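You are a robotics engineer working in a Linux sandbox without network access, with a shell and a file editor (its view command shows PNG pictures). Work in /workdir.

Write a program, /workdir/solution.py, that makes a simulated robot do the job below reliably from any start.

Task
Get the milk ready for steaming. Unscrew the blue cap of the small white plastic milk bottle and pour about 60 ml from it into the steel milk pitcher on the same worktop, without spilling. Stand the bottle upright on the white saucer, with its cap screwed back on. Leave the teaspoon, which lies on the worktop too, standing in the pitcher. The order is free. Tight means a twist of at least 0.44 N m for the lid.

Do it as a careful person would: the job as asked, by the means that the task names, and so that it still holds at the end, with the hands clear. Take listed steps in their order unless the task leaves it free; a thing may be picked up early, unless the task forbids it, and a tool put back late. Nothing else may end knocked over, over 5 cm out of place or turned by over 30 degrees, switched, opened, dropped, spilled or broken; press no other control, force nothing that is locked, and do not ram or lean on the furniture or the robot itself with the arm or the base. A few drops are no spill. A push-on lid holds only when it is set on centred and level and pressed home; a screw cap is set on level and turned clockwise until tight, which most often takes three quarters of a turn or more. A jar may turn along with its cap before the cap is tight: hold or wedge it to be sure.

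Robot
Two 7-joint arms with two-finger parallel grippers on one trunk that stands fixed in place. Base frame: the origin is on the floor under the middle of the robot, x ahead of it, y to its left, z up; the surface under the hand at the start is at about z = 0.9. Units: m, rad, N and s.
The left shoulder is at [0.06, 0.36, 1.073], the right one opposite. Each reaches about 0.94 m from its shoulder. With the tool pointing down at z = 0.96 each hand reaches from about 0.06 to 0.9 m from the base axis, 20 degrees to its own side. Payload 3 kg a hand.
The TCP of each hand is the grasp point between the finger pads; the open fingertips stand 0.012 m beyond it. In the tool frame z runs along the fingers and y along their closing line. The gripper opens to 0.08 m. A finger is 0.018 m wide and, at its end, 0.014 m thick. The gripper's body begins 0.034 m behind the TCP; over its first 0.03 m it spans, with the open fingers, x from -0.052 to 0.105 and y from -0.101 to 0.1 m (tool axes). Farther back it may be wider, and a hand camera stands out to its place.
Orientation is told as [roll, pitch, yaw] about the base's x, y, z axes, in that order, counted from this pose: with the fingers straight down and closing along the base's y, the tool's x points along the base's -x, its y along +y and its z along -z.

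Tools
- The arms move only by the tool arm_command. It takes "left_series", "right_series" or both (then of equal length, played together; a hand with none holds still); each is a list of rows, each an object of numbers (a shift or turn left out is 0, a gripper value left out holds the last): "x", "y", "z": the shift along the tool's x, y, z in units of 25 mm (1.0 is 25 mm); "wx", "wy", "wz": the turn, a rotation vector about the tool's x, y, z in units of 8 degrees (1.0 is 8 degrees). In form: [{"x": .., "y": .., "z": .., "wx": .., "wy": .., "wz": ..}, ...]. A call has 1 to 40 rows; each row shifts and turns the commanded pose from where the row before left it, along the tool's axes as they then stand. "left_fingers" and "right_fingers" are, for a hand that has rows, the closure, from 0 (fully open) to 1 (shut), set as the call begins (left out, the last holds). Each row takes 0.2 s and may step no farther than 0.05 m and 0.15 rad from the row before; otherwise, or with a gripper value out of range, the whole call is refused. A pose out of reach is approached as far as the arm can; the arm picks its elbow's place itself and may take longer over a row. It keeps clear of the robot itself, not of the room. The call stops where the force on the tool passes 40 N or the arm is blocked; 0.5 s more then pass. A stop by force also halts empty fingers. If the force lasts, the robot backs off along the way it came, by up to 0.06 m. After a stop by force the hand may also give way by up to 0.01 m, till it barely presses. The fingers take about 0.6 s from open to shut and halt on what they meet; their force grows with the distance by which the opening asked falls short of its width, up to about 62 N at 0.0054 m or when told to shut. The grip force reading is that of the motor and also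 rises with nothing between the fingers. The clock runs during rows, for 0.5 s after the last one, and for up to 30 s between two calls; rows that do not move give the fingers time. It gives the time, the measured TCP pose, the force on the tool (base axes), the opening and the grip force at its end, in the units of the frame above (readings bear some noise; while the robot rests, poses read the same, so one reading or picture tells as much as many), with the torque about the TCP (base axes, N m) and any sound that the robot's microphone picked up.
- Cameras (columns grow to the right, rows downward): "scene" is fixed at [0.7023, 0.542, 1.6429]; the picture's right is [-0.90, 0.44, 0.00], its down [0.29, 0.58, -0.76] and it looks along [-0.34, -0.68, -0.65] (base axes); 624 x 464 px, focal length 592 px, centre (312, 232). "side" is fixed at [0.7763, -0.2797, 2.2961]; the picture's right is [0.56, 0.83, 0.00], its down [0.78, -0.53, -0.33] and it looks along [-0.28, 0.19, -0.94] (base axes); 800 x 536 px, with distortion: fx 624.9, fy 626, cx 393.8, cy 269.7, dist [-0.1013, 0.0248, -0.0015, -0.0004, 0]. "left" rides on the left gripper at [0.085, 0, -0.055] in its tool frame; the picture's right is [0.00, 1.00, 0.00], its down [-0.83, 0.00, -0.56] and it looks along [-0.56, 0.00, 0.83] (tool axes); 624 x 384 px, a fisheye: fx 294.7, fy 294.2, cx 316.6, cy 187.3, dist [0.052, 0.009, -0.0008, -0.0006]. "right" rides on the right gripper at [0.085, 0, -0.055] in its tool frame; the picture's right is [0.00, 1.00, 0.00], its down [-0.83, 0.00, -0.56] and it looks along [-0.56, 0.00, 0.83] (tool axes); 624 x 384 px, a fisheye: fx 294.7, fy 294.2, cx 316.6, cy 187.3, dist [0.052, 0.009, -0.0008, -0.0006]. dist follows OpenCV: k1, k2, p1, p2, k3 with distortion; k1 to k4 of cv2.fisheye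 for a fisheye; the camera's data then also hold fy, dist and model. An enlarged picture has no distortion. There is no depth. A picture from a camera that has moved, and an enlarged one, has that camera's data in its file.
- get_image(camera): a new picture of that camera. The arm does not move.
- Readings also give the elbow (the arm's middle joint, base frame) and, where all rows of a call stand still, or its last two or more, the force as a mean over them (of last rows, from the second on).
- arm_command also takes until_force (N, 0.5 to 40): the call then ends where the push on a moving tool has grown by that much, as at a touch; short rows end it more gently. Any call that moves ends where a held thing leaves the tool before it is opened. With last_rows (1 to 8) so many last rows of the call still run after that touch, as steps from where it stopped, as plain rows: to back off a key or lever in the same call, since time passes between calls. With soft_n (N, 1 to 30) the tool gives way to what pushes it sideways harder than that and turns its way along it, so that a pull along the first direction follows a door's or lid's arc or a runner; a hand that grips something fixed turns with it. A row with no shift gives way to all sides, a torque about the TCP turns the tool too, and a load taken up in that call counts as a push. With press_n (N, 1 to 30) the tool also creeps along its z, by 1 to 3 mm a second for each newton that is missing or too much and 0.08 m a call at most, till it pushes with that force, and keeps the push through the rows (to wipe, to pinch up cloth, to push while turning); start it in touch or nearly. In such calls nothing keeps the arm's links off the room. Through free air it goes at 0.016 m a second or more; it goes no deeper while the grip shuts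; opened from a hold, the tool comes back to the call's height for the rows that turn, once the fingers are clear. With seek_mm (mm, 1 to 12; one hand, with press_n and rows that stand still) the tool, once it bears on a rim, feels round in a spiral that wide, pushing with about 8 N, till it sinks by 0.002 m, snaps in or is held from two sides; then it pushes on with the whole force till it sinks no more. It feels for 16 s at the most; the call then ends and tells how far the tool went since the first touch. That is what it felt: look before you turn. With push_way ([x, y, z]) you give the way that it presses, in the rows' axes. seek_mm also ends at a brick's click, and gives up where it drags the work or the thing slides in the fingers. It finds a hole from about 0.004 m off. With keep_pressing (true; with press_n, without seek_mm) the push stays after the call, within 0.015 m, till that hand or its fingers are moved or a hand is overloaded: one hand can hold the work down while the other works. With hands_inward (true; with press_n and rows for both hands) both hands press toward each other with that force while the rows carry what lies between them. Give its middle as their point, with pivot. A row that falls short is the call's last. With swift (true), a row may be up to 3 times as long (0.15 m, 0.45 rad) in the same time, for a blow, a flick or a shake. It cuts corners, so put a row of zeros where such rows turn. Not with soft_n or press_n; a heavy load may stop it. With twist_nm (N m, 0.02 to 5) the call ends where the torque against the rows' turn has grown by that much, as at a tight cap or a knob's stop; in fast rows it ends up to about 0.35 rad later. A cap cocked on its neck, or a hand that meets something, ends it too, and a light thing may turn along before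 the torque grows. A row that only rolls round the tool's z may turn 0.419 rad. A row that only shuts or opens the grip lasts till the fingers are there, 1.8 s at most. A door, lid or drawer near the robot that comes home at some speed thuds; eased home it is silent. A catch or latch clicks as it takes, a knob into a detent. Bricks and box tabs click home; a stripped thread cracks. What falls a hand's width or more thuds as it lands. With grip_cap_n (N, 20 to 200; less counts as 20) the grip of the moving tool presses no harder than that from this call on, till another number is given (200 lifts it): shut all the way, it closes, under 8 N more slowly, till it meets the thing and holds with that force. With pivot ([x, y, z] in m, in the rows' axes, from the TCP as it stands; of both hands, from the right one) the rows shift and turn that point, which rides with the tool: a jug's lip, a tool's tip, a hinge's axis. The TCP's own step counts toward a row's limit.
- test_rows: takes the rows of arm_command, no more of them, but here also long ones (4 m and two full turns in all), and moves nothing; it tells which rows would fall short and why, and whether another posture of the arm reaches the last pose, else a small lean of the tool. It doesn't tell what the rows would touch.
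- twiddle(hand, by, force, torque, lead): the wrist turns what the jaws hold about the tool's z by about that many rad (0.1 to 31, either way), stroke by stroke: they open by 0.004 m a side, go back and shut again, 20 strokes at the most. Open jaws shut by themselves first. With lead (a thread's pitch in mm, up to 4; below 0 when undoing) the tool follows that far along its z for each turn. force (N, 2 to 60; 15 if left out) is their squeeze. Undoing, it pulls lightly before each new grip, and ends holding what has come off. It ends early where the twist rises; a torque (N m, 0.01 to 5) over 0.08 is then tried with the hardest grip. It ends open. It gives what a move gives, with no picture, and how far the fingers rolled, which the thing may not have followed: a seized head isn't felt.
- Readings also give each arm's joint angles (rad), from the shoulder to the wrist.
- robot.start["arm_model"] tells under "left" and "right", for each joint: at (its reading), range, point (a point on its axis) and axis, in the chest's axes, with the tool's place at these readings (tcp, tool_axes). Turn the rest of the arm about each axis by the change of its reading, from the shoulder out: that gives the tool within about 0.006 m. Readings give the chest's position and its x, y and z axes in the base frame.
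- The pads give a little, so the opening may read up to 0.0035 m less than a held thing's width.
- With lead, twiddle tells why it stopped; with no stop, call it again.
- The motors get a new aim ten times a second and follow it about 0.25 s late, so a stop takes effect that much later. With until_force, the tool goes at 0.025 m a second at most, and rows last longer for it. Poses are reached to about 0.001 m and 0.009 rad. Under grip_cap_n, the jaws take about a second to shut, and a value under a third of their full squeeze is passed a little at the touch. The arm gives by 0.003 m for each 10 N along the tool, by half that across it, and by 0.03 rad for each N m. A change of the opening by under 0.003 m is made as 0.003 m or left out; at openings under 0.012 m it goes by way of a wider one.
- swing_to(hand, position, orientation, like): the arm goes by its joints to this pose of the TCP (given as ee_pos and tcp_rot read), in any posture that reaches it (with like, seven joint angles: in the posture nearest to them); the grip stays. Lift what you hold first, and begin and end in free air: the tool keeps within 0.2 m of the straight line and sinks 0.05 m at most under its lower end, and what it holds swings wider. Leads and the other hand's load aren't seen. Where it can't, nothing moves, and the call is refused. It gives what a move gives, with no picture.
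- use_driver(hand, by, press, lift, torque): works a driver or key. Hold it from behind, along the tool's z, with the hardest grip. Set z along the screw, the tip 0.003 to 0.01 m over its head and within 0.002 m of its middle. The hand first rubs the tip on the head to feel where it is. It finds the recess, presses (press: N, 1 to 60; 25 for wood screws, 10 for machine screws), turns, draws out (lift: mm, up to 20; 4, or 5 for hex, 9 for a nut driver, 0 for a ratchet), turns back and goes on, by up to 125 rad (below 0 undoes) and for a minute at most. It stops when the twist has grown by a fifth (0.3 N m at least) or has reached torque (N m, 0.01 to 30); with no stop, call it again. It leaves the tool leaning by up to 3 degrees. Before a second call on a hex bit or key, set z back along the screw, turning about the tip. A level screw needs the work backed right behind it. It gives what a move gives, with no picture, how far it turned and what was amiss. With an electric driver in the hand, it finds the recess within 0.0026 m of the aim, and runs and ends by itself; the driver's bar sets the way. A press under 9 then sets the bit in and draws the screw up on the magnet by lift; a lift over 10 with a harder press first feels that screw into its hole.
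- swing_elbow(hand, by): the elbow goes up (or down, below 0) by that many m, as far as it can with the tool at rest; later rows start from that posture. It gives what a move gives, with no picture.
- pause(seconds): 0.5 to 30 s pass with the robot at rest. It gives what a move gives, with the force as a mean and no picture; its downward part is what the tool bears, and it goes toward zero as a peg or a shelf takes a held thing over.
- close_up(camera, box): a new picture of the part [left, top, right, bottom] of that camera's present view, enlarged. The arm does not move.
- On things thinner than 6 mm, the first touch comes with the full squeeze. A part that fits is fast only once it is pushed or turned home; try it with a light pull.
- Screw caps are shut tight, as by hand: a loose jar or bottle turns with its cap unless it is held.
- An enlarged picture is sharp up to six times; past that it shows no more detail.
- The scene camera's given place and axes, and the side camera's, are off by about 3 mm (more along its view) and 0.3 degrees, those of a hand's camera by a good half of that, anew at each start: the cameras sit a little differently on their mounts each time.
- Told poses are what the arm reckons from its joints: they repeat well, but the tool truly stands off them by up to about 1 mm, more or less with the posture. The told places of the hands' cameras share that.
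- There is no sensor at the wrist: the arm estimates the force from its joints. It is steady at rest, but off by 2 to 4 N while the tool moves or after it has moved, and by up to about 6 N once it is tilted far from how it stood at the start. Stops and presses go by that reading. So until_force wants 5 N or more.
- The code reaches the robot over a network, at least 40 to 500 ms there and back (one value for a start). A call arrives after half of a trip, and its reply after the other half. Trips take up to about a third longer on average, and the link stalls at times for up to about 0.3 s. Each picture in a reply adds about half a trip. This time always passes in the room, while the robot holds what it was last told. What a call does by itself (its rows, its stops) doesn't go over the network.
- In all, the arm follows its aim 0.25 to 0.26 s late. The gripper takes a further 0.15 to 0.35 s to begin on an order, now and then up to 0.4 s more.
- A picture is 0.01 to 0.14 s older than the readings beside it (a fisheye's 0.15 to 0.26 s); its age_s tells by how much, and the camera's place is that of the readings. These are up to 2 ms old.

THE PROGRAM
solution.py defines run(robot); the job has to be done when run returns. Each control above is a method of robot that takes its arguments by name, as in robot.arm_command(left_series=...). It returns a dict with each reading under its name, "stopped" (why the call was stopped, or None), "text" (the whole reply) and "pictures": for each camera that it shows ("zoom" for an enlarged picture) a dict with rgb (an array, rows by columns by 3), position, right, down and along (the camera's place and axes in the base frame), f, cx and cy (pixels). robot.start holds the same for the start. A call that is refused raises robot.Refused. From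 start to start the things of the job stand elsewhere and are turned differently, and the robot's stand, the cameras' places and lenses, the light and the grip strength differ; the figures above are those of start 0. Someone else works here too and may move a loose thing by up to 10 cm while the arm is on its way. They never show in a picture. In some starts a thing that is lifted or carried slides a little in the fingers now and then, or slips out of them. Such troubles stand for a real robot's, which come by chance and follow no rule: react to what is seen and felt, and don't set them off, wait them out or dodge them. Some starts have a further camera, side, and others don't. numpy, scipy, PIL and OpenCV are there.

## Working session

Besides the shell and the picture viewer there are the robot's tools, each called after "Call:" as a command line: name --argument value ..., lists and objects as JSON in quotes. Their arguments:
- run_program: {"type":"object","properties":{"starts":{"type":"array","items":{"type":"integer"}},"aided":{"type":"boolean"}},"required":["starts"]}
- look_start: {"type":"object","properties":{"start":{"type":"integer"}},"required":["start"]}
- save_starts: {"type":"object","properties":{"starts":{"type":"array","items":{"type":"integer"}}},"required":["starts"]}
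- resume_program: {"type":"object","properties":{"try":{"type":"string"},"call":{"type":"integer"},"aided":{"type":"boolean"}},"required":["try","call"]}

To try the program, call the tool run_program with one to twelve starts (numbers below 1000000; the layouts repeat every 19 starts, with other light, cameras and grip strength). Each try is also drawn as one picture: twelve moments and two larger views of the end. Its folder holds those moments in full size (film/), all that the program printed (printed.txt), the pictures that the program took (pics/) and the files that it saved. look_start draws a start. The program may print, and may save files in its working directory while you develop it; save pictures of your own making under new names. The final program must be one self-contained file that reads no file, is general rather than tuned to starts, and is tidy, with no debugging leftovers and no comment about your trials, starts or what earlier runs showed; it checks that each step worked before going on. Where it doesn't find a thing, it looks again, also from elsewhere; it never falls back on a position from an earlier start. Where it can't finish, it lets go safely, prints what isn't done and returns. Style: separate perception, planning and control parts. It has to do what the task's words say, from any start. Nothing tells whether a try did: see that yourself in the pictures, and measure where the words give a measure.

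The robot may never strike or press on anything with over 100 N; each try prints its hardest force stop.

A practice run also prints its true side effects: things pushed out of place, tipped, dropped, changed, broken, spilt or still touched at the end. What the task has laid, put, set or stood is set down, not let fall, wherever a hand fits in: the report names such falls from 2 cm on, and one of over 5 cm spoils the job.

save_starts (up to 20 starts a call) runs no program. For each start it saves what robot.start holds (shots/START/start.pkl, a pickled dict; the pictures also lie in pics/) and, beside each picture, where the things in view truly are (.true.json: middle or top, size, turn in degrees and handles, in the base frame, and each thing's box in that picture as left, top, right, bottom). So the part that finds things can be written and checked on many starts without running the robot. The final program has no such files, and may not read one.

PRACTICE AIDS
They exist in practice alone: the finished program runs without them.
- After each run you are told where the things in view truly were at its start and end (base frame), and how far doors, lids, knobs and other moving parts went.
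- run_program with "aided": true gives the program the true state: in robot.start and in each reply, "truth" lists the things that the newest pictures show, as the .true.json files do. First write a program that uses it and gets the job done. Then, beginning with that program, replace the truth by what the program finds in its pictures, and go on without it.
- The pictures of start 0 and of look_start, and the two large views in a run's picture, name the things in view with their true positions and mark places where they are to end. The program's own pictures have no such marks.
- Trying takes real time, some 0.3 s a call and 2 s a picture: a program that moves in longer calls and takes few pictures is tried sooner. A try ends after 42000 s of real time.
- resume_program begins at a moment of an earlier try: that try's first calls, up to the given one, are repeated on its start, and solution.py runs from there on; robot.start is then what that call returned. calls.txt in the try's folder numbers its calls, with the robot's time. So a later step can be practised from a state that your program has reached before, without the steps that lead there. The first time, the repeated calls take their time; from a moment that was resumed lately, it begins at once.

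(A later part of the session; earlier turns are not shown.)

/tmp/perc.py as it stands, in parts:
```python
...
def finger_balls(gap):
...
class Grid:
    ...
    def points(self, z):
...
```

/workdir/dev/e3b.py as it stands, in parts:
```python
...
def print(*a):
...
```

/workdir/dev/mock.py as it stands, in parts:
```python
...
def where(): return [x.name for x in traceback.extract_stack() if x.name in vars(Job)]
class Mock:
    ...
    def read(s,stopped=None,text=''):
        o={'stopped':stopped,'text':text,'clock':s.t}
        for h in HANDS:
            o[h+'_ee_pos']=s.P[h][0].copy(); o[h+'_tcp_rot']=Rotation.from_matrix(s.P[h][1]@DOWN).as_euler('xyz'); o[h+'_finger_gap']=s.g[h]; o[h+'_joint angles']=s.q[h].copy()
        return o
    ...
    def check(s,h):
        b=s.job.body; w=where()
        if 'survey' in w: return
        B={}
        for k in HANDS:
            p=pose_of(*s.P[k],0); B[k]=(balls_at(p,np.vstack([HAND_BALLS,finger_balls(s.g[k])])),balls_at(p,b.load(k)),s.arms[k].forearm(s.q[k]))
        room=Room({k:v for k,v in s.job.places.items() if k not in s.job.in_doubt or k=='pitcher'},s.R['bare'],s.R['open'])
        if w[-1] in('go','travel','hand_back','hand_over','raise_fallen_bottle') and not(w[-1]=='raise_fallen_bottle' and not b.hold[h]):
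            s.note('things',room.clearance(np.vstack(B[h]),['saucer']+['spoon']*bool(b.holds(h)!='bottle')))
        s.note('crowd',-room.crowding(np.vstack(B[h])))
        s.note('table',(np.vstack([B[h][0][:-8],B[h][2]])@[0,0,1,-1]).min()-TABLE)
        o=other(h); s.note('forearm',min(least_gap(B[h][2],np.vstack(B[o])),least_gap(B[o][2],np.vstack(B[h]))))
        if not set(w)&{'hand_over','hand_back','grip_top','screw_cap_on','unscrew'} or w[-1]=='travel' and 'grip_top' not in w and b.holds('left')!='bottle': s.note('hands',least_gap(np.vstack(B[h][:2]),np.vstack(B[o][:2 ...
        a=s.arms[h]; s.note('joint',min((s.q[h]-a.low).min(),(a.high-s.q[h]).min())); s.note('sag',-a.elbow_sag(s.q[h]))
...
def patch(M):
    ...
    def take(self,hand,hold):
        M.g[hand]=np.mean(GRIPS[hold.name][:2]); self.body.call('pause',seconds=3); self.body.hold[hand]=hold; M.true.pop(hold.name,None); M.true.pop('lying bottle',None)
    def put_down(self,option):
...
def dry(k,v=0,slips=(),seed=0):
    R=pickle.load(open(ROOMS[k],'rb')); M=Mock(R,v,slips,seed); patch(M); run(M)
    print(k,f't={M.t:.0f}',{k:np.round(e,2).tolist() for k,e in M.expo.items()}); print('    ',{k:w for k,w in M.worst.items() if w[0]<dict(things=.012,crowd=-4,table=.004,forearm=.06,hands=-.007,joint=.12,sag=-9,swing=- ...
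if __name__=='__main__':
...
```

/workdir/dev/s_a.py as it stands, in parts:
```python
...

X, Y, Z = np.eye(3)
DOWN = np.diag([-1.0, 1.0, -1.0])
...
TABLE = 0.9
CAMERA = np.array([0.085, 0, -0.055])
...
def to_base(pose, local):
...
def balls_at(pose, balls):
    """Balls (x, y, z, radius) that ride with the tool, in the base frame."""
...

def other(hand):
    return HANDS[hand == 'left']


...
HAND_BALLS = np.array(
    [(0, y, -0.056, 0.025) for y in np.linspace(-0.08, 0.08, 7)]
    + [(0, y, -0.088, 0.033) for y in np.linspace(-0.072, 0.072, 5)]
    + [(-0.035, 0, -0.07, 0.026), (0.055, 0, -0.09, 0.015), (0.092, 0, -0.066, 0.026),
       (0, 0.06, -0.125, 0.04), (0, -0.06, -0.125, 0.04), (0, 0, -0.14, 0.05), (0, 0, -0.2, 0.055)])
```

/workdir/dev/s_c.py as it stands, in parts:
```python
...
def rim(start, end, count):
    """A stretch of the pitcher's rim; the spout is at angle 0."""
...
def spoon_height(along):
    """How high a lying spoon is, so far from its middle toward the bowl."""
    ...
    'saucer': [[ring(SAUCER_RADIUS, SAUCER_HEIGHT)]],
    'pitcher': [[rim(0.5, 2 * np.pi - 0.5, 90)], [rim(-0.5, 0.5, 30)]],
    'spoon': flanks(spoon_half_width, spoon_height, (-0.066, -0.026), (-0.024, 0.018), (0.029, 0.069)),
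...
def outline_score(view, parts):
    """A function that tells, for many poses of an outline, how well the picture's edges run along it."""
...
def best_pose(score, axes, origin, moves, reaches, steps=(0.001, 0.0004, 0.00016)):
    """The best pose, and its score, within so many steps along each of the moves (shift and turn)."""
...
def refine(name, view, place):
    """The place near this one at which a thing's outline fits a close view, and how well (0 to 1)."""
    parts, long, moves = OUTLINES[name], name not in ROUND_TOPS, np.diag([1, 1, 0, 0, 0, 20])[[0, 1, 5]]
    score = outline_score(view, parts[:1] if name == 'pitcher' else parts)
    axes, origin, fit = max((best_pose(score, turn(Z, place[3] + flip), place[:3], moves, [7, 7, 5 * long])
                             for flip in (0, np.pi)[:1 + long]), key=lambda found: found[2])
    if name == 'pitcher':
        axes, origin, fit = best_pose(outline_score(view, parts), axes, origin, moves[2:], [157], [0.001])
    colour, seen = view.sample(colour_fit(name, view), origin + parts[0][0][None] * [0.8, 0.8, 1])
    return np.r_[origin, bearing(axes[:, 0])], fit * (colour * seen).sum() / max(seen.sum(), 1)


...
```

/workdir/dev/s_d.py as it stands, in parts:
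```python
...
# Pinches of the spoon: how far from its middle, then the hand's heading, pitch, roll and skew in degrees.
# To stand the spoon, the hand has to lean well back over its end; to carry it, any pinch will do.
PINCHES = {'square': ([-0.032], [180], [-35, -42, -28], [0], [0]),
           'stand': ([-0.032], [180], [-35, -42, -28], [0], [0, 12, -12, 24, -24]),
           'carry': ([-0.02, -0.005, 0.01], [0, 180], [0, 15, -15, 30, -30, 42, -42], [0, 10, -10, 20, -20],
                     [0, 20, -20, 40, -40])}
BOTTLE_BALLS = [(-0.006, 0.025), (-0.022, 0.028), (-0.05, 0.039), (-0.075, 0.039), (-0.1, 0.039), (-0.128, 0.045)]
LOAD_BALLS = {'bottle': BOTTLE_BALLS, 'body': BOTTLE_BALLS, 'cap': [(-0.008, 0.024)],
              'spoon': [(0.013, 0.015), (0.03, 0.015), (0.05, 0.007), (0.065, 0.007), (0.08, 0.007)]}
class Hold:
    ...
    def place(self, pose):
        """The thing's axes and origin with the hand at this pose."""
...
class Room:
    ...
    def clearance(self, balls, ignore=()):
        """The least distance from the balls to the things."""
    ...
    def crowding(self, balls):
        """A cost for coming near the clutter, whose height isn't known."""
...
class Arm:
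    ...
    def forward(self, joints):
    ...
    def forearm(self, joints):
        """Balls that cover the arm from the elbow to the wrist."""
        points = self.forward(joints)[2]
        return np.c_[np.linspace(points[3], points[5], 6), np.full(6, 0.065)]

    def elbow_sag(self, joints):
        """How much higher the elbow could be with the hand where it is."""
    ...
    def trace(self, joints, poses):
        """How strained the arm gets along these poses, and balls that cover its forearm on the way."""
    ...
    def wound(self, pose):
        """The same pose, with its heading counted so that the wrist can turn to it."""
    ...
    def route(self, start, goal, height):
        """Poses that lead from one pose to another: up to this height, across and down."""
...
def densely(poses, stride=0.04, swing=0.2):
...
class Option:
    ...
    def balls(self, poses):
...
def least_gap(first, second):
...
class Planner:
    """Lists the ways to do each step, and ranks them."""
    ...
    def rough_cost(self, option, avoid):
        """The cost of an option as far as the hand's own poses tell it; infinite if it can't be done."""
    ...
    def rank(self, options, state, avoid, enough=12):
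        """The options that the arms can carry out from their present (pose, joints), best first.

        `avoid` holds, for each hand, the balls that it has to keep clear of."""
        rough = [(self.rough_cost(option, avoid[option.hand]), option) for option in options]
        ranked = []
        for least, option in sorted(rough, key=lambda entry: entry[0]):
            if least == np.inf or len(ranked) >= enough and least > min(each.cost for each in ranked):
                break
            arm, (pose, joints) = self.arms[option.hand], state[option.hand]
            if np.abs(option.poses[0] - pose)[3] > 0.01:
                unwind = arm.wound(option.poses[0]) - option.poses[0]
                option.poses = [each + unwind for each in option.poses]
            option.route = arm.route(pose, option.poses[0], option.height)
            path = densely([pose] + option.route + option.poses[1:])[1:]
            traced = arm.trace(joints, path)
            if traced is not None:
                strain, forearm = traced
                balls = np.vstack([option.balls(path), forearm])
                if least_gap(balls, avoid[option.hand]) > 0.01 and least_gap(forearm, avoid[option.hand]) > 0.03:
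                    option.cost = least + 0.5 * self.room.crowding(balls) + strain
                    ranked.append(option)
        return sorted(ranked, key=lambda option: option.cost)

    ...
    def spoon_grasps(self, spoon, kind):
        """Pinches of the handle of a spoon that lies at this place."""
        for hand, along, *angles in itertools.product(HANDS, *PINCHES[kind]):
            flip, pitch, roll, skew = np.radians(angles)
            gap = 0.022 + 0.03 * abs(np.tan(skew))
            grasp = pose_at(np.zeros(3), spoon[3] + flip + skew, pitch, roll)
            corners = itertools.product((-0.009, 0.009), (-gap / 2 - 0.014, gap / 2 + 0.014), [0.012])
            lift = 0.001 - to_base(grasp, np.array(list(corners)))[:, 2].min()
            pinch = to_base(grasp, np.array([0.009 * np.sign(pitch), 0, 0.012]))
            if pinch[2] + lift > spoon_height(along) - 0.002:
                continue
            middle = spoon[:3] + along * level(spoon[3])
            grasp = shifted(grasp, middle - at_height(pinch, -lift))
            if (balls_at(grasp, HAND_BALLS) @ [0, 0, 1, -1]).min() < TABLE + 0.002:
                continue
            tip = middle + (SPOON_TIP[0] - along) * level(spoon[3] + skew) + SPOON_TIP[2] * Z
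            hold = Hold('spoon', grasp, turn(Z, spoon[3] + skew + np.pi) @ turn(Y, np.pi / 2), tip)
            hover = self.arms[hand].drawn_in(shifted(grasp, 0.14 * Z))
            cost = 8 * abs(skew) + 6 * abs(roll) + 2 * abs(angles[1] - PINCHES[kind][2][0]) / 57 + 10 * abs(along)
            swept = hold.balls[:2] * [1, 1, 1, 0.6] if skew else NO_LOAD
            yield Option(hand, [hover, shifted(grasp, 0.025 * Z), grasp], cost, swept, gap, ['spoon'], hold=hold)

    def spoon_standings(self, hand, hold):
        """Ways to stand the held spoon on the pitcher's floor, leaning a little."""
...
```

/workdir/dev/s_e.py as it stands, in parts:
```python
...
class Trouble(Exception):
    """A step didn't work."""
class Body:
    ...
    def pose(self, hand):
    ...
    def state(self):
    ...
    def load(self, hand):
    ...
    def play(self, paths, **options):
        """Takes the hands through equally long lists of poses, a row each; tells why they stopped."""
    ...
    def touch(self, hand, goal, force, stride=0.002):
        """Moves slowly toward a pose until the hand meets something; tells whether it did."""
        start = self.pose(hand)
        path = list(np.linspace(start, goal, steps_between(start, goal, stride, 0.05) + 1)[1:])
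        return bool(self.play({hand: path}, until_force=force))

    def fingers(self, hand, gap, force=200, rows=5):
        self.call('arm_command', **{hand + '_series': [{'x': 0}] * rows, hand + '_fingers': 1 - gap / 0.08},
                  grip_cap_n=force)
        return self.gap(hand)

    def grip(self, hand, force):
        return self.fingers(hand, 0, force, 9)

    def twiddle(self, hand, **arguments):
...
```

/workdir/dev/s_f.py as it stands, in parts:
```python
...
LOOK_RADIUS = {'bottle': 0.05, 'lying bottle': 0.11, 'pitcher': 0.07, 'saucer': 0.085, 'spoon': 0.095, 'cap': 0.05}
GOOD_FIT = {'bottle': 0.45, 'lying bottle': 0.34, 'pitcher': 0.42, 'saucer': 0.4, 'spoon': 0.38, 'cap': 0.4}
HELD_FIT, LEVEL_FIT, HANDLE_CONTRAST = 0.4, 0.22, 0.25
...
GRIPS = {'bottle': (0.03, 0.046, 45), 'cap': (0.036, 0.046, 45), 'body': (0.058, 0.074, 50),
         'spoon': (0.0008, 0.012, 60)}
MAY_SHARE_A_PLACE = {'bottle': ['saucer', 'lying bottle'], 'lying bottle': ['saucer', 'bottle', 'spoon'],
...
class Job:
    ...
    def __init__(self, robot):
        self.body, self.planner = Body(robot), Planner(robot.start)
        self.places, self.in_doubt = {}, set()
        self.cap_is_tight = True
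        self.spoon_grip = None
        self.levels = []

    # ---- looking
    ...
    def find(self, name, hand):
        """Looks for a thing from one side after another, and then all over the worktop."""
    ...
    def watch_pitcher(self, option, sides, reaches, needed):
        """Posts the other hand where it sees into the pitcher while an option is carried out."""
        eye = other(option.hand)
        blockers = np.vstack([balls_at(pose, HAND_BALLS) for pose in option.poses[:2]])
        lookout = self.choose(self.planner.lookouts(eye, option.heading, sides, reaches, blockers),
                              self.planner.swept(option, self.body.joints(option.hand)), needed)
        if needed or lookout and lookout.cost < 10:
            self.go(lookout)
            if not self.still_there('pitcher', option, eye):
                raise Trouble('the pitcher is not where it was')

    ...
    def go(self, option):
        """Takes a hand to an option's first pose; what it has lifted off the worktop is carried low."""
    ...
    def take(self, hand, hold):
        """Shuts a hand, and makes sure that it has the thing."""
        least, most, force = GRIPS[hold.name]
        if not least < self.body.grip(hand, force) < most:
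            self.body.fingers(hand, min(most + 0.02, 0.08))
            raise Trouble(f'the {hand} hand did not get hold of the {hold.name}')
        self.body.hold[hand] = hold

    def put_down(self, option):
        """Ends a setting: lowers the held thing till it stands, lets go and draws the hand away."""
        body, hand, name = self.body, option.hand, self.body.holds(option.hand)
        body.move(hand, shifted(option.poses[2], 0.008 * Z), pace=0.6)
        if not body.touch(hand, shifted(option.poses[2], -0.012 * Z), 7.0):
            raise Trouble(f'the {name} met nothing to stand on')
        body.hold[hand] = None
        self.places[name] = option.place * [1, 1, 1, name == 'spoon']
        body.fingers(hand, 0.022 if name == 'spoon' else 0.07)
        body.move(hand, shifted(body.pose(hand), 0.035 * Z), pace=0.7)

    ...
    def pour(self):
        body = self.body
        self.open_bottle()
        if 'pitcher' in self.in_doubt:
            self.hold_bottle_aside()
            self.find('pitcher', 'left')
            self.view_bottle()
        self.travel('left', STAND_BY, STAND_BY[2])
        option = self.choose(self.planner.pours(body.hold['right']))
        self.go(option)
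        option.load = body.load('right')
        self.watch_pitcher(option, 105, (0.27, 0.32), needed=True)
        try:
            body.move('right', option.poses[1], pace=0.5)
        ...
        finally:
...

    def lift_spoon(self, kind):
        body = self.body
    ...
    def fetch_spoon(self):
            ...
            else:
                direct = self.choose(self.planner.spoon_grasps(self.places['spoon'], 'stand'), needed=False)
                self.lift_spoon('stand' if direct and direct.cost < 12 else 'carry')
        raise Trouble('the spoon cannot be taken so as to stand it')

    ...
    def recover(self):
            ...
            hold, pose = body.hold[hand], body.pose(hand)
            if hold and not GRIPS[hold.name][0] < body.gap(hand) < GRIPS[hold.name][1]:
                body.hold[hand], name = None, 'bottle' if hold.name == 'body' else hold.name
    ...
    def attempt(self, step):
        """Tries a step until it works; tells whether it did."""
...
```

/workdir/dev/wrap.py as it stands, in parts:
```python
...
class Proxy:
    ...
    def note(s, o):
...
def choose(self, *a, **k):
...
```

View /workdir/dev/out/a.png

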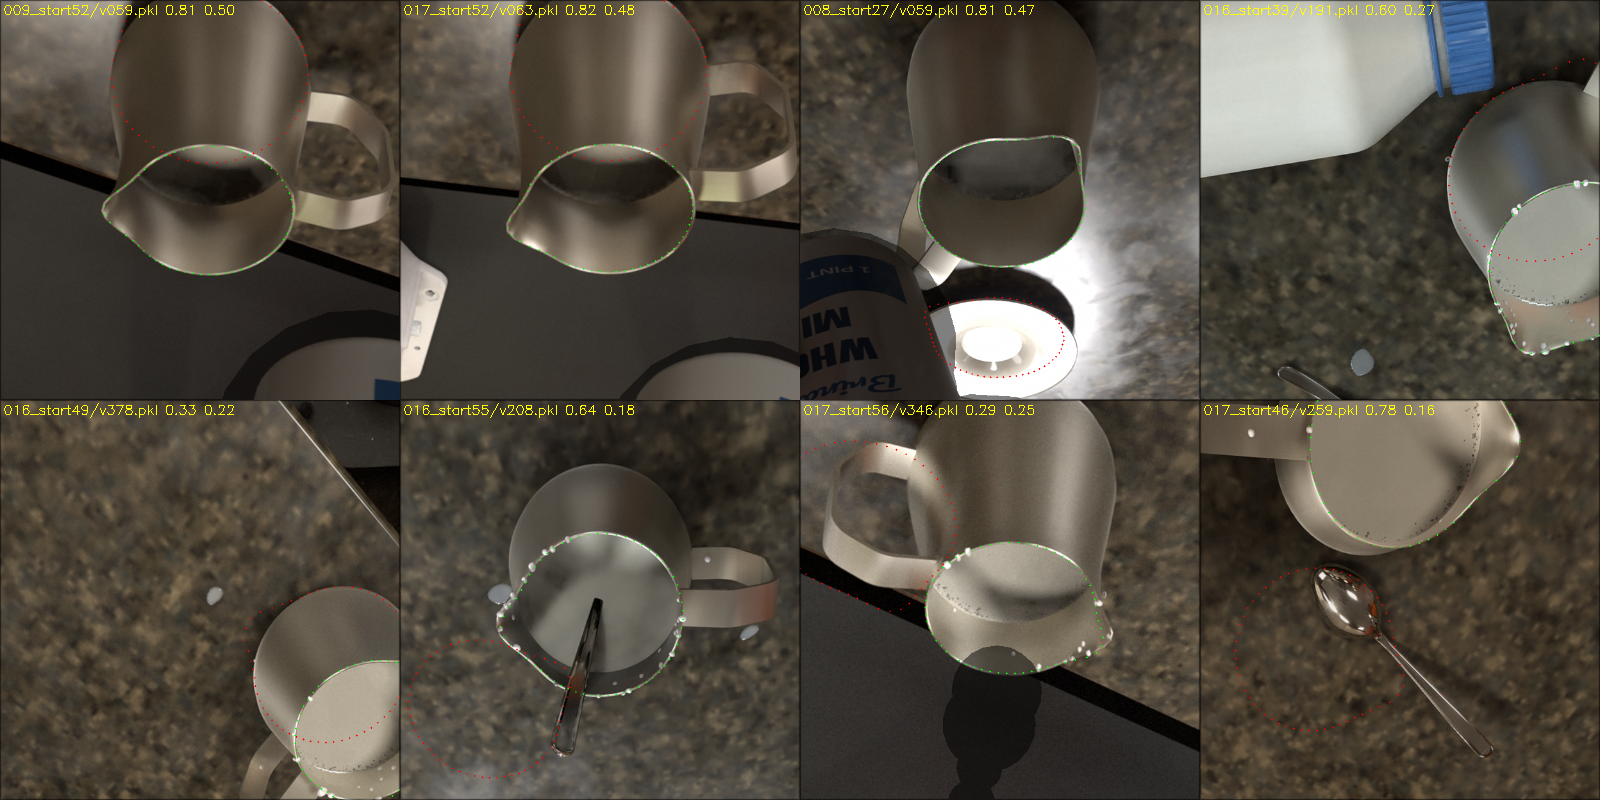

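```bash
cd /workdir/dev; mkdir -p bak4; cp s_?.py wrap.py mock.py bak4/; python3 - <<'E'
def sub(f,a,b,n=1):
    s=open(f).read(); assert s.count(a)==n,(f,a,s.count(a)); open(f,'w').write(s.replace(a,b))
sub('s_a.py',"X, Y, Z = np.eye(3)","Y, Z = np.eye(3)[1:]")
sub('s_a.py','''def other(hand):''','''def headroom(balls):
    """How far the lowest of the balls is over the worktop."""
    return (balls[:, 2] - balls[:, 3]).min() - TABLE


def other(hand):''')
sub('s_a.py','''(0, 0, -0.14, 0.05), (0, 0, -0.2, 0.055)])
''','''(0, 0, -0.14, 0.05), (0, 0, -0.2, 0.055)])
# Balls that cover a forearm: how far back from the wrist, how far out along the wrist's hinge, and radius.
FOREARM_BALLS = np.array([(0.38, 0, 0.065), (0.3, 0, 0.065), (0.23, 0, 0.065), (0.17, 0.05, 0.055), (0.09, 0.08, 0.04),
                          (0, 0.075, 0.06), (0, 0, 0.06)])
''')
sub('s_c.py',"""    'pitcher': [[rim(0.5, 2 * np.pi - 0.5, 90)], [rim(-0.5, 0.5, 30)]],""","""    'pitcher': [[rim(start, start + 2 * np.pi / 3, 40)] for start in (np.pi / 3, np.pi, -np.pi / 3)],""")
sub('s_c.py',"""    score = outline_score(view, parts[:1] if name == 'pitcher' else parts)
""","""    score = outline_score(view, parts)
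""")
sub('s_c.py',"""        axes, origin, fit = best_pose(outline_score(view, parts), axes, origin, moves[2:], [157], [0.001])
""","""        turned = best_pose(outline_score(view, [sum(parts, [])]), axes, origin, moves[2:], [157], [0.001])[0]
        rival = best_pose(score, turned, origin, moves, [1, 1, 0])
        axes, origin, fit = rival if rival[2] > fit + 0.06 else (axes, origin, fit)
""")
sub('s_d.py',"""        points = self.forward(joints)[2]
        return np.c_[np.linspace(points[3], points[5], 6), np.full(6, 0.065)]
""","""        _, _, points, spindles = self.forward(joints)
        back, out, radius = FOREARM_BALLS.T[..., None]
        return np.hstack([points[5] + self.side * (back * spindles[4] - out * spindles[5]), radius])
""")
sub('s_d.py',"""                balls = np.vstack([option.balls(path), forearm])
                if least_gap(balls, avoid[option.hand]) > 0.01 and least_gap(forearm, avoid[option.hand]) > 0.03:
                    option.cost = least + 0.5 * self.room.crowding(balls) + strain
""","""                balls, others = np.vstack([option.balls(path), forearm]), avoid[option.hand]
                gap = min(self.room.clearance(forearm), headroom(forearm))
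                if least_gap(balls, others) > 0.01 and least_gap(forearm, others) > 0.03 and gap > 0.01:
                    option.cost = least + 0.5 * self.room.crowding(balls) + strain + 8 * max(0, 1 - gap / 0.05) ** 2
""")
sub('s_d.py',"""           'carry': ([-0.02, -0.005, 0.01], [0, 180], [0, 15, -15, 30, -30, 42, -42], [0, 10, -10, 20, -20],
                     [0, 20, -20, 40, -40])}""","""           'carry': ([-0.02, -0.005, 0.01], [0, 180], [0, 15, -15, 30, -30, 42, -42], [0, 10, -10, 20, -20],
                     [0, 20, -20, 40, -40]),
           'reach': ([-0.06, -0.05, -0.035, 0.045, 0.056], [0, 180], [35, 42, 48, -35, -42], [0, 5, -5],
                     [0, 20, -20, 40, -40])}""")
sub('s_d.py',"""# To stand the spoon, the hand has to lean well back over its end; to carry it, any pinch will do.
""","""# To stand the spoon, the hand has to lean well back over its end; to carry it, any pinch will do. A spoon that
# lies almost out of reach is taken by its nearer end.
""")
sub('s_d.py',"""        \"\"\"Pinches of the handle of a spoon that lies at this place.\"\"\"""","""        \"\"\"Pinches of a spoon that lies at this place.\"\"\"""")
sub('s_d.py',"gap = 0.022 + 0.03 * abs(np.tan(skew))","gap = (0.046 if along > 0.03 else 0.022) + 0.03 * abs(np.tan(skew))")
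sub('s_d.py',"if pinch[2] + lift > spoon_height(along) - 0.002:","if pinch[2] + lift > max(spoon_height(along) - 0.002, 0.0011):")
sub('s_d.py',"if (balls_at(grasp, HAND_BALLS) @ [0, 0, 1, -1]).min() < TABLE + 0.002:","if headroom(balls_at(grasp, HAND_BALLS)) < 0.002:")
sub('s_e.py',"""        return bool(self.play({hand: path}, until_force=force))
""","""        stopped = self.play({hand: path}, until_force=force)
        if stopped and 'as much as was asked' not in stopped:
            raise Trouble(f'the {hand} hand was stopped ({stopped})')
        return bool(stopped)
""")
sub('s_e.py',"""                  grip_cap_n=force)
        return self.gap(hand)

    def grip(self, hand, force):
        return self.fingers(hand, 0, force, 9)
""","""                  grip_cap_n=force)

    def grips(self, hand, least, most):
        \"\"\"Whether the fingers press on something whose width lies between these two.\"\"\"
        return least < self.gap(hand) < most and self.readings[hand + '_gripper_force'] > 10
""")
sub('s_f.py',"""        if not least < self.body.grip(hand, force) < most:
            self.body.fingers(hand, min(most + 0.02, 0.08))""","""        self.body.fingers(hand, 0, force, rows=9)
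        if not self.body.grips(hand, least, most):
            self.body.fingers(hand, min(most + 0.02, 0.08))""")
sub('s_f.py',"if hold and not GRIPS[hold.name][0] < body.gap(hand) < GRIPS[hold.name][1]:","if hold and not body.grips(hand, *GRIPS[hold.name][:2]):")
sub('s_f.py',"'spoon': (0.0008, 0.012, 60)}","'spoon': (0.0008, 0.03, 60)}")
sub('s_f.py',"'pitcher': 0.42,","'pitcher': 0.4,")
sub('s_f.py',"body.fingers(hand, 0.022 if name == 'spoon' else 0.07)","body.fingers(hand, body.gap(hand) + 0.018 if name == 'spoon' else 0.07)")
sub('s_f.py',"""        self.levels = []
""","""        self.levels, self.used_lookouts = [], []
""")
sub('s_f.py',"""        \"\"\"Posts the other hand where it sees into the pitcher while an option is carried out.\"\"\"
        eye = other(option.hand)
        blockers = np.vstack([balls_at(pose, HAND_BALLS) for pose in option.poses[:2]])
""","""        \"\"\"Posts the other hand where it sees into the pitcher during an option, elsewhere at each attempt.\"\"\"
        eye = other(option.hand)
        blockers = np.vstack([balls_at(pose, HAND_BALLS) for pose in option.poses[:2]] + self.used_lookouts)
""")
sub('s_f.py',"""            self.go(lookout)
""","""            self.go(lookout)
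            self.used_lookouts.append(np.r_[to_base(self.body.pose(eye), CAMERA), 0.03])
""")
sub('s_f.py',"""                direct = self.choose(self.planner.spoon_grasps(self.places['spoon'], 'stand'), needed=False)
                self.lift_spoon('stand' if direct and direct.cost < 12 else 'carry')
""","""                self.lift_spoon(self.kind_of_pinch())
""")
sub('s_f.py',"""    def lift_spoon(self, kind):""","""    def kind_of_pinch(self):
        for kind, most in ('stand', 12), ('carry', np.inf):
            option = self.choose(self.planner.spoon_grasps(self.places['spoon'], kind), needed=False)
            if option and option.cost < most:
                return kind
        return 'reach'

    def lift_spoon(self, kind):""")
sub('s_f.py',"""        if 'pitcher' in self.in_doubt:
            self.find('pitcher', hand)
        option = self.choose(self.planner.spoon_standings(hand, body.hold[hand]))
        self.go(option)
        self.watch_pitcher(option, 180, (0.3, 0.4, 0.5), needed=False)
""","""        lost = 'pitcher' in self.in_doubt
        if lost:
            self.find('pitcher', hand)
        option = self.choose(self.planner.spoon_standings(hand, body.hold[hand]))
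        self.go(option)
        if not lost:
            self.watch_pitcher(option, 180, (0.3, 0.4, 0.5), needed=False)
""")
sub('mock.py',"o[h+'_finger_gap']=s.g[h];","o[h+'_finger_gap']=s.g[h]; o[h+'_gripper_force']=40;")
sub('mock.py',"        s.note('crowd',","        s.note('arm-things',room.clearance(B[h][2]))\n        s.note('crowd',")
sub('mock.py',"dict(things=.012,","{'arm-things':.05}.get(k,0)+dict(things=.012,")
sub('mock.py',"M.g[hand]=np.mean(GRIPS[hold.name][:2]);","M.g[hand]=.006 if hold.name=='spoon' else np.mean(GRIPS[hold.name][:2]);")
E
./build.sh wrap.py; python3 names.py; (python3 mock.py 'range(10)' > out/m1.txt 2>&1 &  python3 mock.py 'range(10,19)' > out/m2.txt 2>&1; wait); cat out/m1.txt out/m2.txt | cut -c1-420
```

```text
1874 ../solution.py
undefined set()
unused ['resumed', '__getattr__'] []
self? {'__dict__'}
long [1796, 1807, 1816, 1817, 1824, 1839, 1842, 1852, 1857, 1863, 1864]
0 t=410 {'bottle': [0.84, 0.28], 'cap': [0.0, 1.0], 'spoon': [0.03, 0.68]}
     {'forearm': (0.053, 'attempt/close_bottle/screw_cap_on')}
1 t=407 {'bottle': [0.72, 0.34], 'cap': [0.0, 0.86], 'spoon': [0.03, 0.46]}
     {'forearm': (0.053, 'attempt/close_bottle/screw_cap_on')}
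2 t=415 {'bottle': [0.79, 0.42], 'cap': [0.0, 0.8], 'spoon': [0.03, 0.43]}
     {'crowd': (-6.82, 'attempt/stand_spoon'), 'forearm': (0.053, 'attempt/close_bottle/screw_cap_on')}
3 t=363 {'bottle': [0.48, 0.29], 'cap': [0.0, 0.78], 'spoon': [0.27, 0.42]}
     {'forearm': (0.053, 'attempt/close_bottle/screw_cap_on')}
4 t=397 {'bottle': [0.7, 0.52], 'cap': [0.0, 0.73], 'spoon': [0.09, 0.43]}
     {'forearm': (0.053, 'attempt/close_bottle/screw_cap_on')}
5 t=411 {'bottle': [0.82, 0.28], 'cap': [0.0, 1.09], 'spoon': [0.17, 0.49]}
     {'forearm': (0.053, 'attempt/close_bottle/screw_cap_on')}
6 t=412 {'bottle': [0.74, 0.41], 'cap': [0.0, 1.07], 'spoon': [0.11, 0.48]}
     {'forearm': (0.053, 'attempt/close_bottle/screw_cap_on'), 'cost': (-10.373, 'attempt/pour/choose')}
7 t=406 {'bottle': [0.65, 0.37], 'cap': [0.0, 0.97], 'spoon': [0.18, 0.43]}
     {'things': (0.003, 'attempt/stand_spoon/go'), 'arm-things': (0.027, 'stand_spoon/fetch_spoon/lift_spoon'), 'forearm': (0.053, 'attempt/close_bottle/screw_cap_on'), 'cost': (-9.956, 'stand_spoon/go/choose')}
8 t=464 {'bottle': [0.9, 0.4], 'cap': [0.0, 0.93], 'spoon': [0.48, 0.44]}
     {'forearm': (0.053, 'attempt/close_bottle/screw_cap_on')}
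9 t=450 {'bottle': [0.61, 1.02], 'cap': [0.0, 0.83], 'spoon': [0.18, 0.42]}
     {'crowd': (-22.956, 'open_bottle/bring_bottle/lift'), 'forearm': (0.053, 'attempt/close_bottle/screw_cap_on'), 'cost': (-35.831, 'lift/approach/choose')}
Trouble: no clear way was found
Trouble: no clear way was found
Trouble: no clear way was found
Trouble: no clear way was found
Trouble: no clear way was found
Trouble: no clear way was found
Trouble: no clear way was found
Not done: pouring the milk, screwing the cap back on, standing the bottle on the saucer, standing the spoon in the pitcher
10 t=343 {'bottle': [0.32, 0.38], 'cap': [0.06, 2.81]}
     {}
11 t=407 {'bottle': [0.83, 0.28], 'cap': [0.0, 0.89], 'spoon': [0.03, 0.56]}
     {'forearm': (0.053, 'attempt/close_bottle/screw_cap_on')}
12 t=398 {'bottle': [0.58, 0.49], 'cap': [0.0, 0.96], 'spoon': [0.03, 0.47]}
     {'forearm': (0.053, 'attempt/close_bottle/screw_cap_on')}
Trouble: the robot refused a call (step)
13 t=460 {'bottle': [0.27, 0.43], 'cap': [0.0, 0.78], 'spoon': [0.37, 1.33]}
     {'forearm': (0.017, 'attempt/stand_spoon'), 'joint': (0.05, 'attempt/stand_spoon/go'), 'unreach': (-1.0, 'attempt/stand_spoon/go')}
14 t=418 {'bottle': [0.86, 0.28], 'cap': [0.0, 0.84], 'spoon': [0.03, 0.77]}
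     {'crowd': (-9.658, 'stand_spoon/fetch_spoon/lift_spoon'), 'forearm': (0.053, 'attempt/close_bottle/screw_cap_on'), 'joint': (0.097, 'attempt/stand_spoon'), 'cost': (-11.77, 'stand_spoon/go/choose')}
15 t=474 {'bottle': [0.51, 0.41], 'cap': [0.0, 0.88], 'spoon': [0.14, 1.04]}
     {'forearm': (0.053, 'attempt/close_bottle/screw_cap_on')}
16 t=474 {'bottle': [0.61, 0.28], 'cap': [0.0, 1.1], 'spoon': [0.59, 0.54]}
     {'forearm': (0.053, 'attempt/close_bottle/screw_cap_on')}
Trouble: no clear way was found
Trouble: no clear way was found
Trouble: no clear way was found
Trouble: no clear way was found
Trouble: no clear way was found
Trouble: no clear way was found
Trouble: no clear way was found
Not done: pouring the milk, screwing the cap back on, standing the bottle on the saucer, standing the spoon in the pitcher
17 t=300 {'bottle': [0.35, 0.28], 'cap': [0.06, 2.73]}
     {}
Trouble: no clear way was found
Trouble: no clear way was found
Trouble: no clear way was found
Trouble: no clear way was found
Trouble: no clear way was found
Trouble: no clear way was found
Trouble: no clear way was found
Not done: pouring the milk, screwing the cap back on, standing the bottle on the saucer, standing the spoon in the pitcher
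18 t=326 {'bottle': [0.47, 0.28], 'cap': [0.06, 2.69]}
     {}
```

```bash
cd /workdir/dev; cat > dbg.py <<'E'
import sys
src=open('mock.py').read().split("if __name__")[0]; exec(src)
_rank=Planner.rank
def rank(self,options,state,avoid,enough=12):
    options=list(options); w=where()
    if w[-2]==sys.argv[2] and not getattr(rank,'n',0)>=int(sys.argv[3]):
        rank.n=getattr(rank,'n',0)+1; print(w, self.room.places)
        for o in options:
            least=self.rough_cost(o,avoid[o.hand])
            if least==np.inf: continue
            arm,(pose,joints)=self.arms[o.hand],state[o.hand]; poses=o.poses
            if np.abs(poses[0]-pose)[3]>.01: u=arm.wound(poses[0])-poses[0]; poses=[e+u for e in poses]
            path=densely([pose]+arm.route(pose,poses[0],o.height)+poses[1:])[1:]; tr=arm.trace(joints,path)
            if tr is None: print('  ',o.hand,poses[-1],round(least,1),'no trace'); continue
            f=tr[1]; print('  ',o.hand,poses[-1],round(least,1),'strain %.1f things %.3f head %.3f  other-all %.3f other-fore %.3f'%(tr[0],self.room.clearance(f),headroom(f),least_gap(np.vstack([o.balls(path),f]),avoid[o.hand]),least_gap(f,avoid[o.hand])))
    return _rank(self,options,state,avoid,enough)
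Planner.rank=rank
ATTEMPTS=1
dry(int(sys.argv[1]),1)
E
python3 dbg.py 10 pour 1 | cut -c1-200 | head -30;  python3 dbg.py 10 watch_pitcher 1 | cut -c1-200 | head -60
```

```text
   lift/approach ('left', np.float64(0.0), array([ 0.419, -0.175,  1.054, -0.98 ,  0.   ,  0.   ])) 0.1
   open_bottle/hand_over ('left', np.float64(0.0), array([ 0.52 ,  0.045,  1.243, -1.571,  0.   ,  0.   ])) 0.0
   hand_over/go ('left', np.float64(3.1), [array([ 0.419, -0.175,  1.082]), array([ 0.495, -0.01 ,  1.082]), array([ 0.495, -0.01 ,  1.243]), array([0.52 , 0.045, 1.243])]) 0.1
   attempt/pour ('right', np.float64(6.1), array([ 0.443,  0.027,  1.028,  2.73 ,  0.   , -0.087])) 0.4
Trouble: no clear way was found
   let_go/put_aside ('left', np.float64(1.3), array([ 0.5  , -0.12 ,  0.914, -0.829, -0.   ,  0.   ])) 0.2
   let_go/put_aside ('left', np.float64(1.7), array([ 0.46 ,  0.   ,  1.054, -0.733,  0.   ,  0.   ])) 0.1
   put_aside/go ('left', np.float64(2.5), [array([0.52 , 0.045, 1.242]), array([0.49 , 0.023, 1.242]), array([0.49 , 0.023, 1.089]), array([0.46 , 0.   , 1.089])]) 0.1
Not done: pouring the milk, screwing the cap back on, standing the bottle on the saucer, standing the spoon in the pitcher
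10 t=220 {'bottle': [0.32, 0.38], 'cap': [0.06, 1.46]}
     {}
   lift/approach ('left', np.float64(0.0), array([ 0.419, -0.175,  1.054, -0.98 ,  0.   ,  0.   ])) 0.1
   open_bottle/hand_over ('left', np.float64(0.0), array([ 0.52 ,  0.045,  1.243, -1.571,  0.   ,  0.   ])) 0.0
   hand_over/go ('left', np.float64(3.1), [array([ 0.419, -0.175,  1.082]), array([ 0.495, -0.01 ,  1.082]), array([ 0.495, -0.01 ,  1.243]), array([0.52 , 0.045, 1.243])]) 0.1
   attempt/pour ('right', np.float64(6.1), array([ 0.443,  0.027,  1.028,  2.73 ,  0.   , -0.087])) 0.4
Trouble: no clear way was found
   let_go/put_aside ('left', np.float64(1.3), array([ 0.5  , -0.12 ,  0.914, -0.829, -0.   ,  0.   ])) 0.2
   let_go/put_aside ('left', np.float64(1.7), array([ 0.46 ,  0.   ,  1.054, -0.733,  0.   ,  0.   ])) 0.1
   put_aside/go ('left', np.float64(2.5), [array([0.52 , 0.045, 1.242]), array([0.49 , 0.023, 1.242]), array([0.49 , 0.023, 1.089]), array([0.46 , 0.   , 1.089])]) 0.1
Not done: pouring the milk, screwing the cap back on, standing the bottle on the saucer, standing the spoon in the pitcher
10 t=220 {'bottle': [0.32, 0.38], 'cap': [0.06, 1.46]}
     {}
```

```bash
cd /workdir/dev; sed -i "s/w=where()$/w=where()[:-1]/; s/w\[-2\]==/w[-1]==/" dbg.py; sed -i 's/^_rank=Planner.rank/_rank=Planner.rank/' dbg.py; python3 - <<'E'
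s=open('/workdir/dev/dbg.py').read().replace("w=where()[:-1]","w=[x for x in where() if x!='choose']"); open('/workdir/dev/dbg.py','w').write(s)
E
python3 dbg.py 10 pour 1 | cut -c1-200 | head -16;  python3 dbg.py 10 watch_pitcher 1 | cut -c1-200 | head -60
```

```text
   lift/approach ('left', np.float64(0.0), array([ 0.419, -0.175,  1.054, -0.98 ,  0.   ,  0.   ])) 0.1
   open_bottle/hand_over ('left', np.float64(0.0), array([ 0.52 ,  0.045,  1.243, -1.571,  0.   ,  0.   ])) 0.0
   hand_over/go ('left', np.float64(3.1), [array([ 0.419, -0.175,  1.082]), array([ 0.495, -0.01 ,  1.082]), array([ 0.495, -0.01 ,  1.243]), array([0.52 , 0.045, 1.243])]) 0.1
['attempt', 'pour'] {'saucer': array([ 0.695, -0.015,  0.9  ,  0.   ]), 'pitcher': array([0.345, 0.07 , 0.9  , 1.76 ]), 'spoon': array([0.574, 0.097, 0.9  , 1.061])}
   right [ 0.302 -0.028  1.028  1.16   0.    -0.087] 8.8 strain 1.0 things 0.207 head 0.200  other-all 0.192 other-fore 0.192
   right [ 0.32  -0.034  1.033  1.334  0.    -0.087] 10.7 strain 0.5 things 0.216 head 0.224  other-all 0.192 other-fore 0.192
   right [ 0.338 -0.037  1.038  1.509  0.    -0.087] 12.3 strain 0.3 things 0.216 head 0.234  other-all 0.191 other-fore 0.191
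   right [ 0.357 -0.036  1.039  1.683  0.    -0.087] 12.5 strain 0.0 things 0.212 head 0.234  other-all 0.185 other-fore 0.190
   right [ 0.375 -0.032  1.039  1.858  0.    -0.087] 12.3 strain 0.0 things 0.209 head 0.236  other-all 0.171 other-fore 0.189
   right [ 0.393 -0.026  1.037  2.032  0.    -0.087] 11.6 strain 0.0 things 0.205 head 0.237  other-all 0.158 other-fore 0.174
   right [ 0.408 -0.016  1.032  2.207  0.    -0.087] 10.0 strain 0.0 things 0.196 head 0.237  other-all 0.149 other-fore 0.154
   right [ 0.422 -0.004  1.028  2.381  0.    -0.087] 8.3 strain 0.0 things 0.185 head 0.225  other-all 0.134 other-fore 0.135
   right [ 0.434  0.011  1.028  2.556  0.    -0.087] 6.2 strain 0.0 things 0.179 head 0.209  other-all 0.112 other-fore 0.112
   right [ 0.443  0.027  1.028  2.73   0.    -0.087] 6.1 strain 0.0 things 0.183 head 0.209  other-all 0.093 other-fore 0.093
   right [ 0.449  0.045  1.028  2.905  0.    -0.087] 7.1 strain 0.0 things 0.187 head 0.210  other-all 0.079 other-fore 0.079
   right [ 0.452  0.063  1.028  3.079  0.    -0.087] 8.1 strain 0.0 things 0.188 head 0.211  other-all 0.058 other-fore 0.058
   lift/approach ('left', np.float64(0.0), array([ 0.419, -0.175,  1.054, -0.98 ,  0.   ,  0.   ])) 0.1
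   open_bottle/hand_over ('left', np.float64(0.0), array([ 0.52 ,  0.045,  1.243, -1.571,  0.   ,  0.   ])) 0.0
   hand_over/go ('left', np.float64(3.1), [array([ 0.419, -0.175,  1.082]), array([ 0.495, -0.01 ,  1.082]), array([ 0.495, -0.01 ,  1.243]), array([0.52 , 0.045, 1.243])]) 0.2
   attempt/pour ('right', np.float64(6.1), array([ 0.443,  0.027,  1.028,  2.73 ,  0.   , -0.087])) 0.4
['attempt', 'pour', 'watch_pitcher'] {'saucer': array([ 0.695, -0.015,  0.9  ,  0.   ]), 'pitcher': array([0.345, 0.07 , 0.9  , 1.76 ]), 'spoon': array([0.574, 0.097, 0.9  , 1.061])}
Trouble: no clear way was found
   let_go/put_aside ('left', np.float64(1.3), array([ 0.5  , -0.12 ,  0.914, -0.829, -0.   ,  0.   ])) 0.3
   let_go/put_aside ('left', np.float64(1.7), array([ 0.46 ,  0.   ,  1.054, -0.733,  0.   ,  0.   ])) 0.1
   put_aside/go ('left', np.float64(2.5), [array([0.52 , 0.045, 1.242]), array([0.49 , 0.023, 1.242]), array([0.49 , 0.023, 1.089]), array([0.46 , 0.   , 1.089])]) 0.1
Not done: pouring the milk, screwing the cap back on, standing the bottle on the saucer, standing the spoon in the pitcher
10 t=220 {'bottle': [0.32, 0.38], 'cap': [0.06, 1.46]}
     {}
```

```bash
cd /workdir/dev; cat > fa2.py <<'E'
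from pf import *
for r in sorted(glob.glob('/workdir/runs/01[67]_*')):
    R=pickle.load(open(r+'/room.pkl','rb')); P=Planner(R['start']); out=[]
    for f in sorted(glob.glob(r+'/v*.pkl')):
        d=pickle.load(open(f,'rb'))
        if 'state' not in d or 'where' not in d or d['where'][-1] not in('gauge','fill'): continue
        (pl,ql),(pr,qr)=d['state']['left'],d['state']['right']
        L=np.vstack([balls_at(pl,np.vstack([HAND_BALLS,finger_balls(.04)])),P.arms['left'].forearm(ql)]); F=P.arms['right'].forearm(qr)
        out.append((least_gap(L,F[[3,4,5]]),least_gap(L,F[[0,1,2,6]]),P.arms['right'].elbow_sag(qr),P.arms['left'].elbow_sag(ql)))
    if out: o=np.array(out); print(r[14:],'lobe %.3f axis %.3f sag %.3f %.3f'%(o[:,0].min(),o[:,1].min(),o[:,2].max(),o[:,3].max()))
E
python3 fa2.py
```

```text
016_start38 lobe 0.047 axis 0.119 sag 0.000 0.001
016_start39 lobe 0.123 axis 0.170 sag 0.001 0.000
016_start40 lobe 0.159 axis 0.201 sag 0.000 0.000
016_start41 lobe -0.001 axis 0.068 sag 0.092 0.029
016_start44 lobe 0.183 axis 0.235 sag 0.001 0.000
016_start45 lobe 0.079 axis 0.145 sag 0.000 0.000
016_start46 lobe 0.086 axis 0.147 sag 0.003 0.000
016_start49 lobe 0.001 axis 0.069 sag 0.001 0.047
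016_start52 lobe 0.143 axis 0.197 sag 0.001 0.000
016_start54 lobe 0.095 axis 0.152 sag 0.000 0.001
016_start55 lobe 0.025 axis 0.090 sag 0.004 0.001
016_start56 lobe -0.004 axis 0.051 sag 0.091 0.046
017_start38 lobe 0.049 axis 0.121 sag 0.000 0.002
017_start39 lobe 0.123 axis 0.171 sag 0.001 0.000
017_start40 lobe 0.160 axis 0.204 sag 0.000 0.000
017_start41 lobe 0.114 axis 0.161 sag 0.000 0.000
017_start46 lobe 0.089 axis 0.148 sag 0.003 0.000
017_start49 lobe 0.122 axis 0.175 sag 0.001 0.000
017_start52 lobe 0.146 axis 0.201 sag 0.001 0.000
017_start54 lobe 0.094 axis 0.150 sag 0.000 0.000
017_start56 lobe 0.071 axis 0.136 sag 0.000 0.000
017_start57 lobe 0.112 axis 0.180 sag 0.002 0.000
017_start58 lobe 0.124 axis 0.189 sag 0.000 0.000
017_start66 lobe 0.140 axis 0.193 sag 0.000 0.000
```

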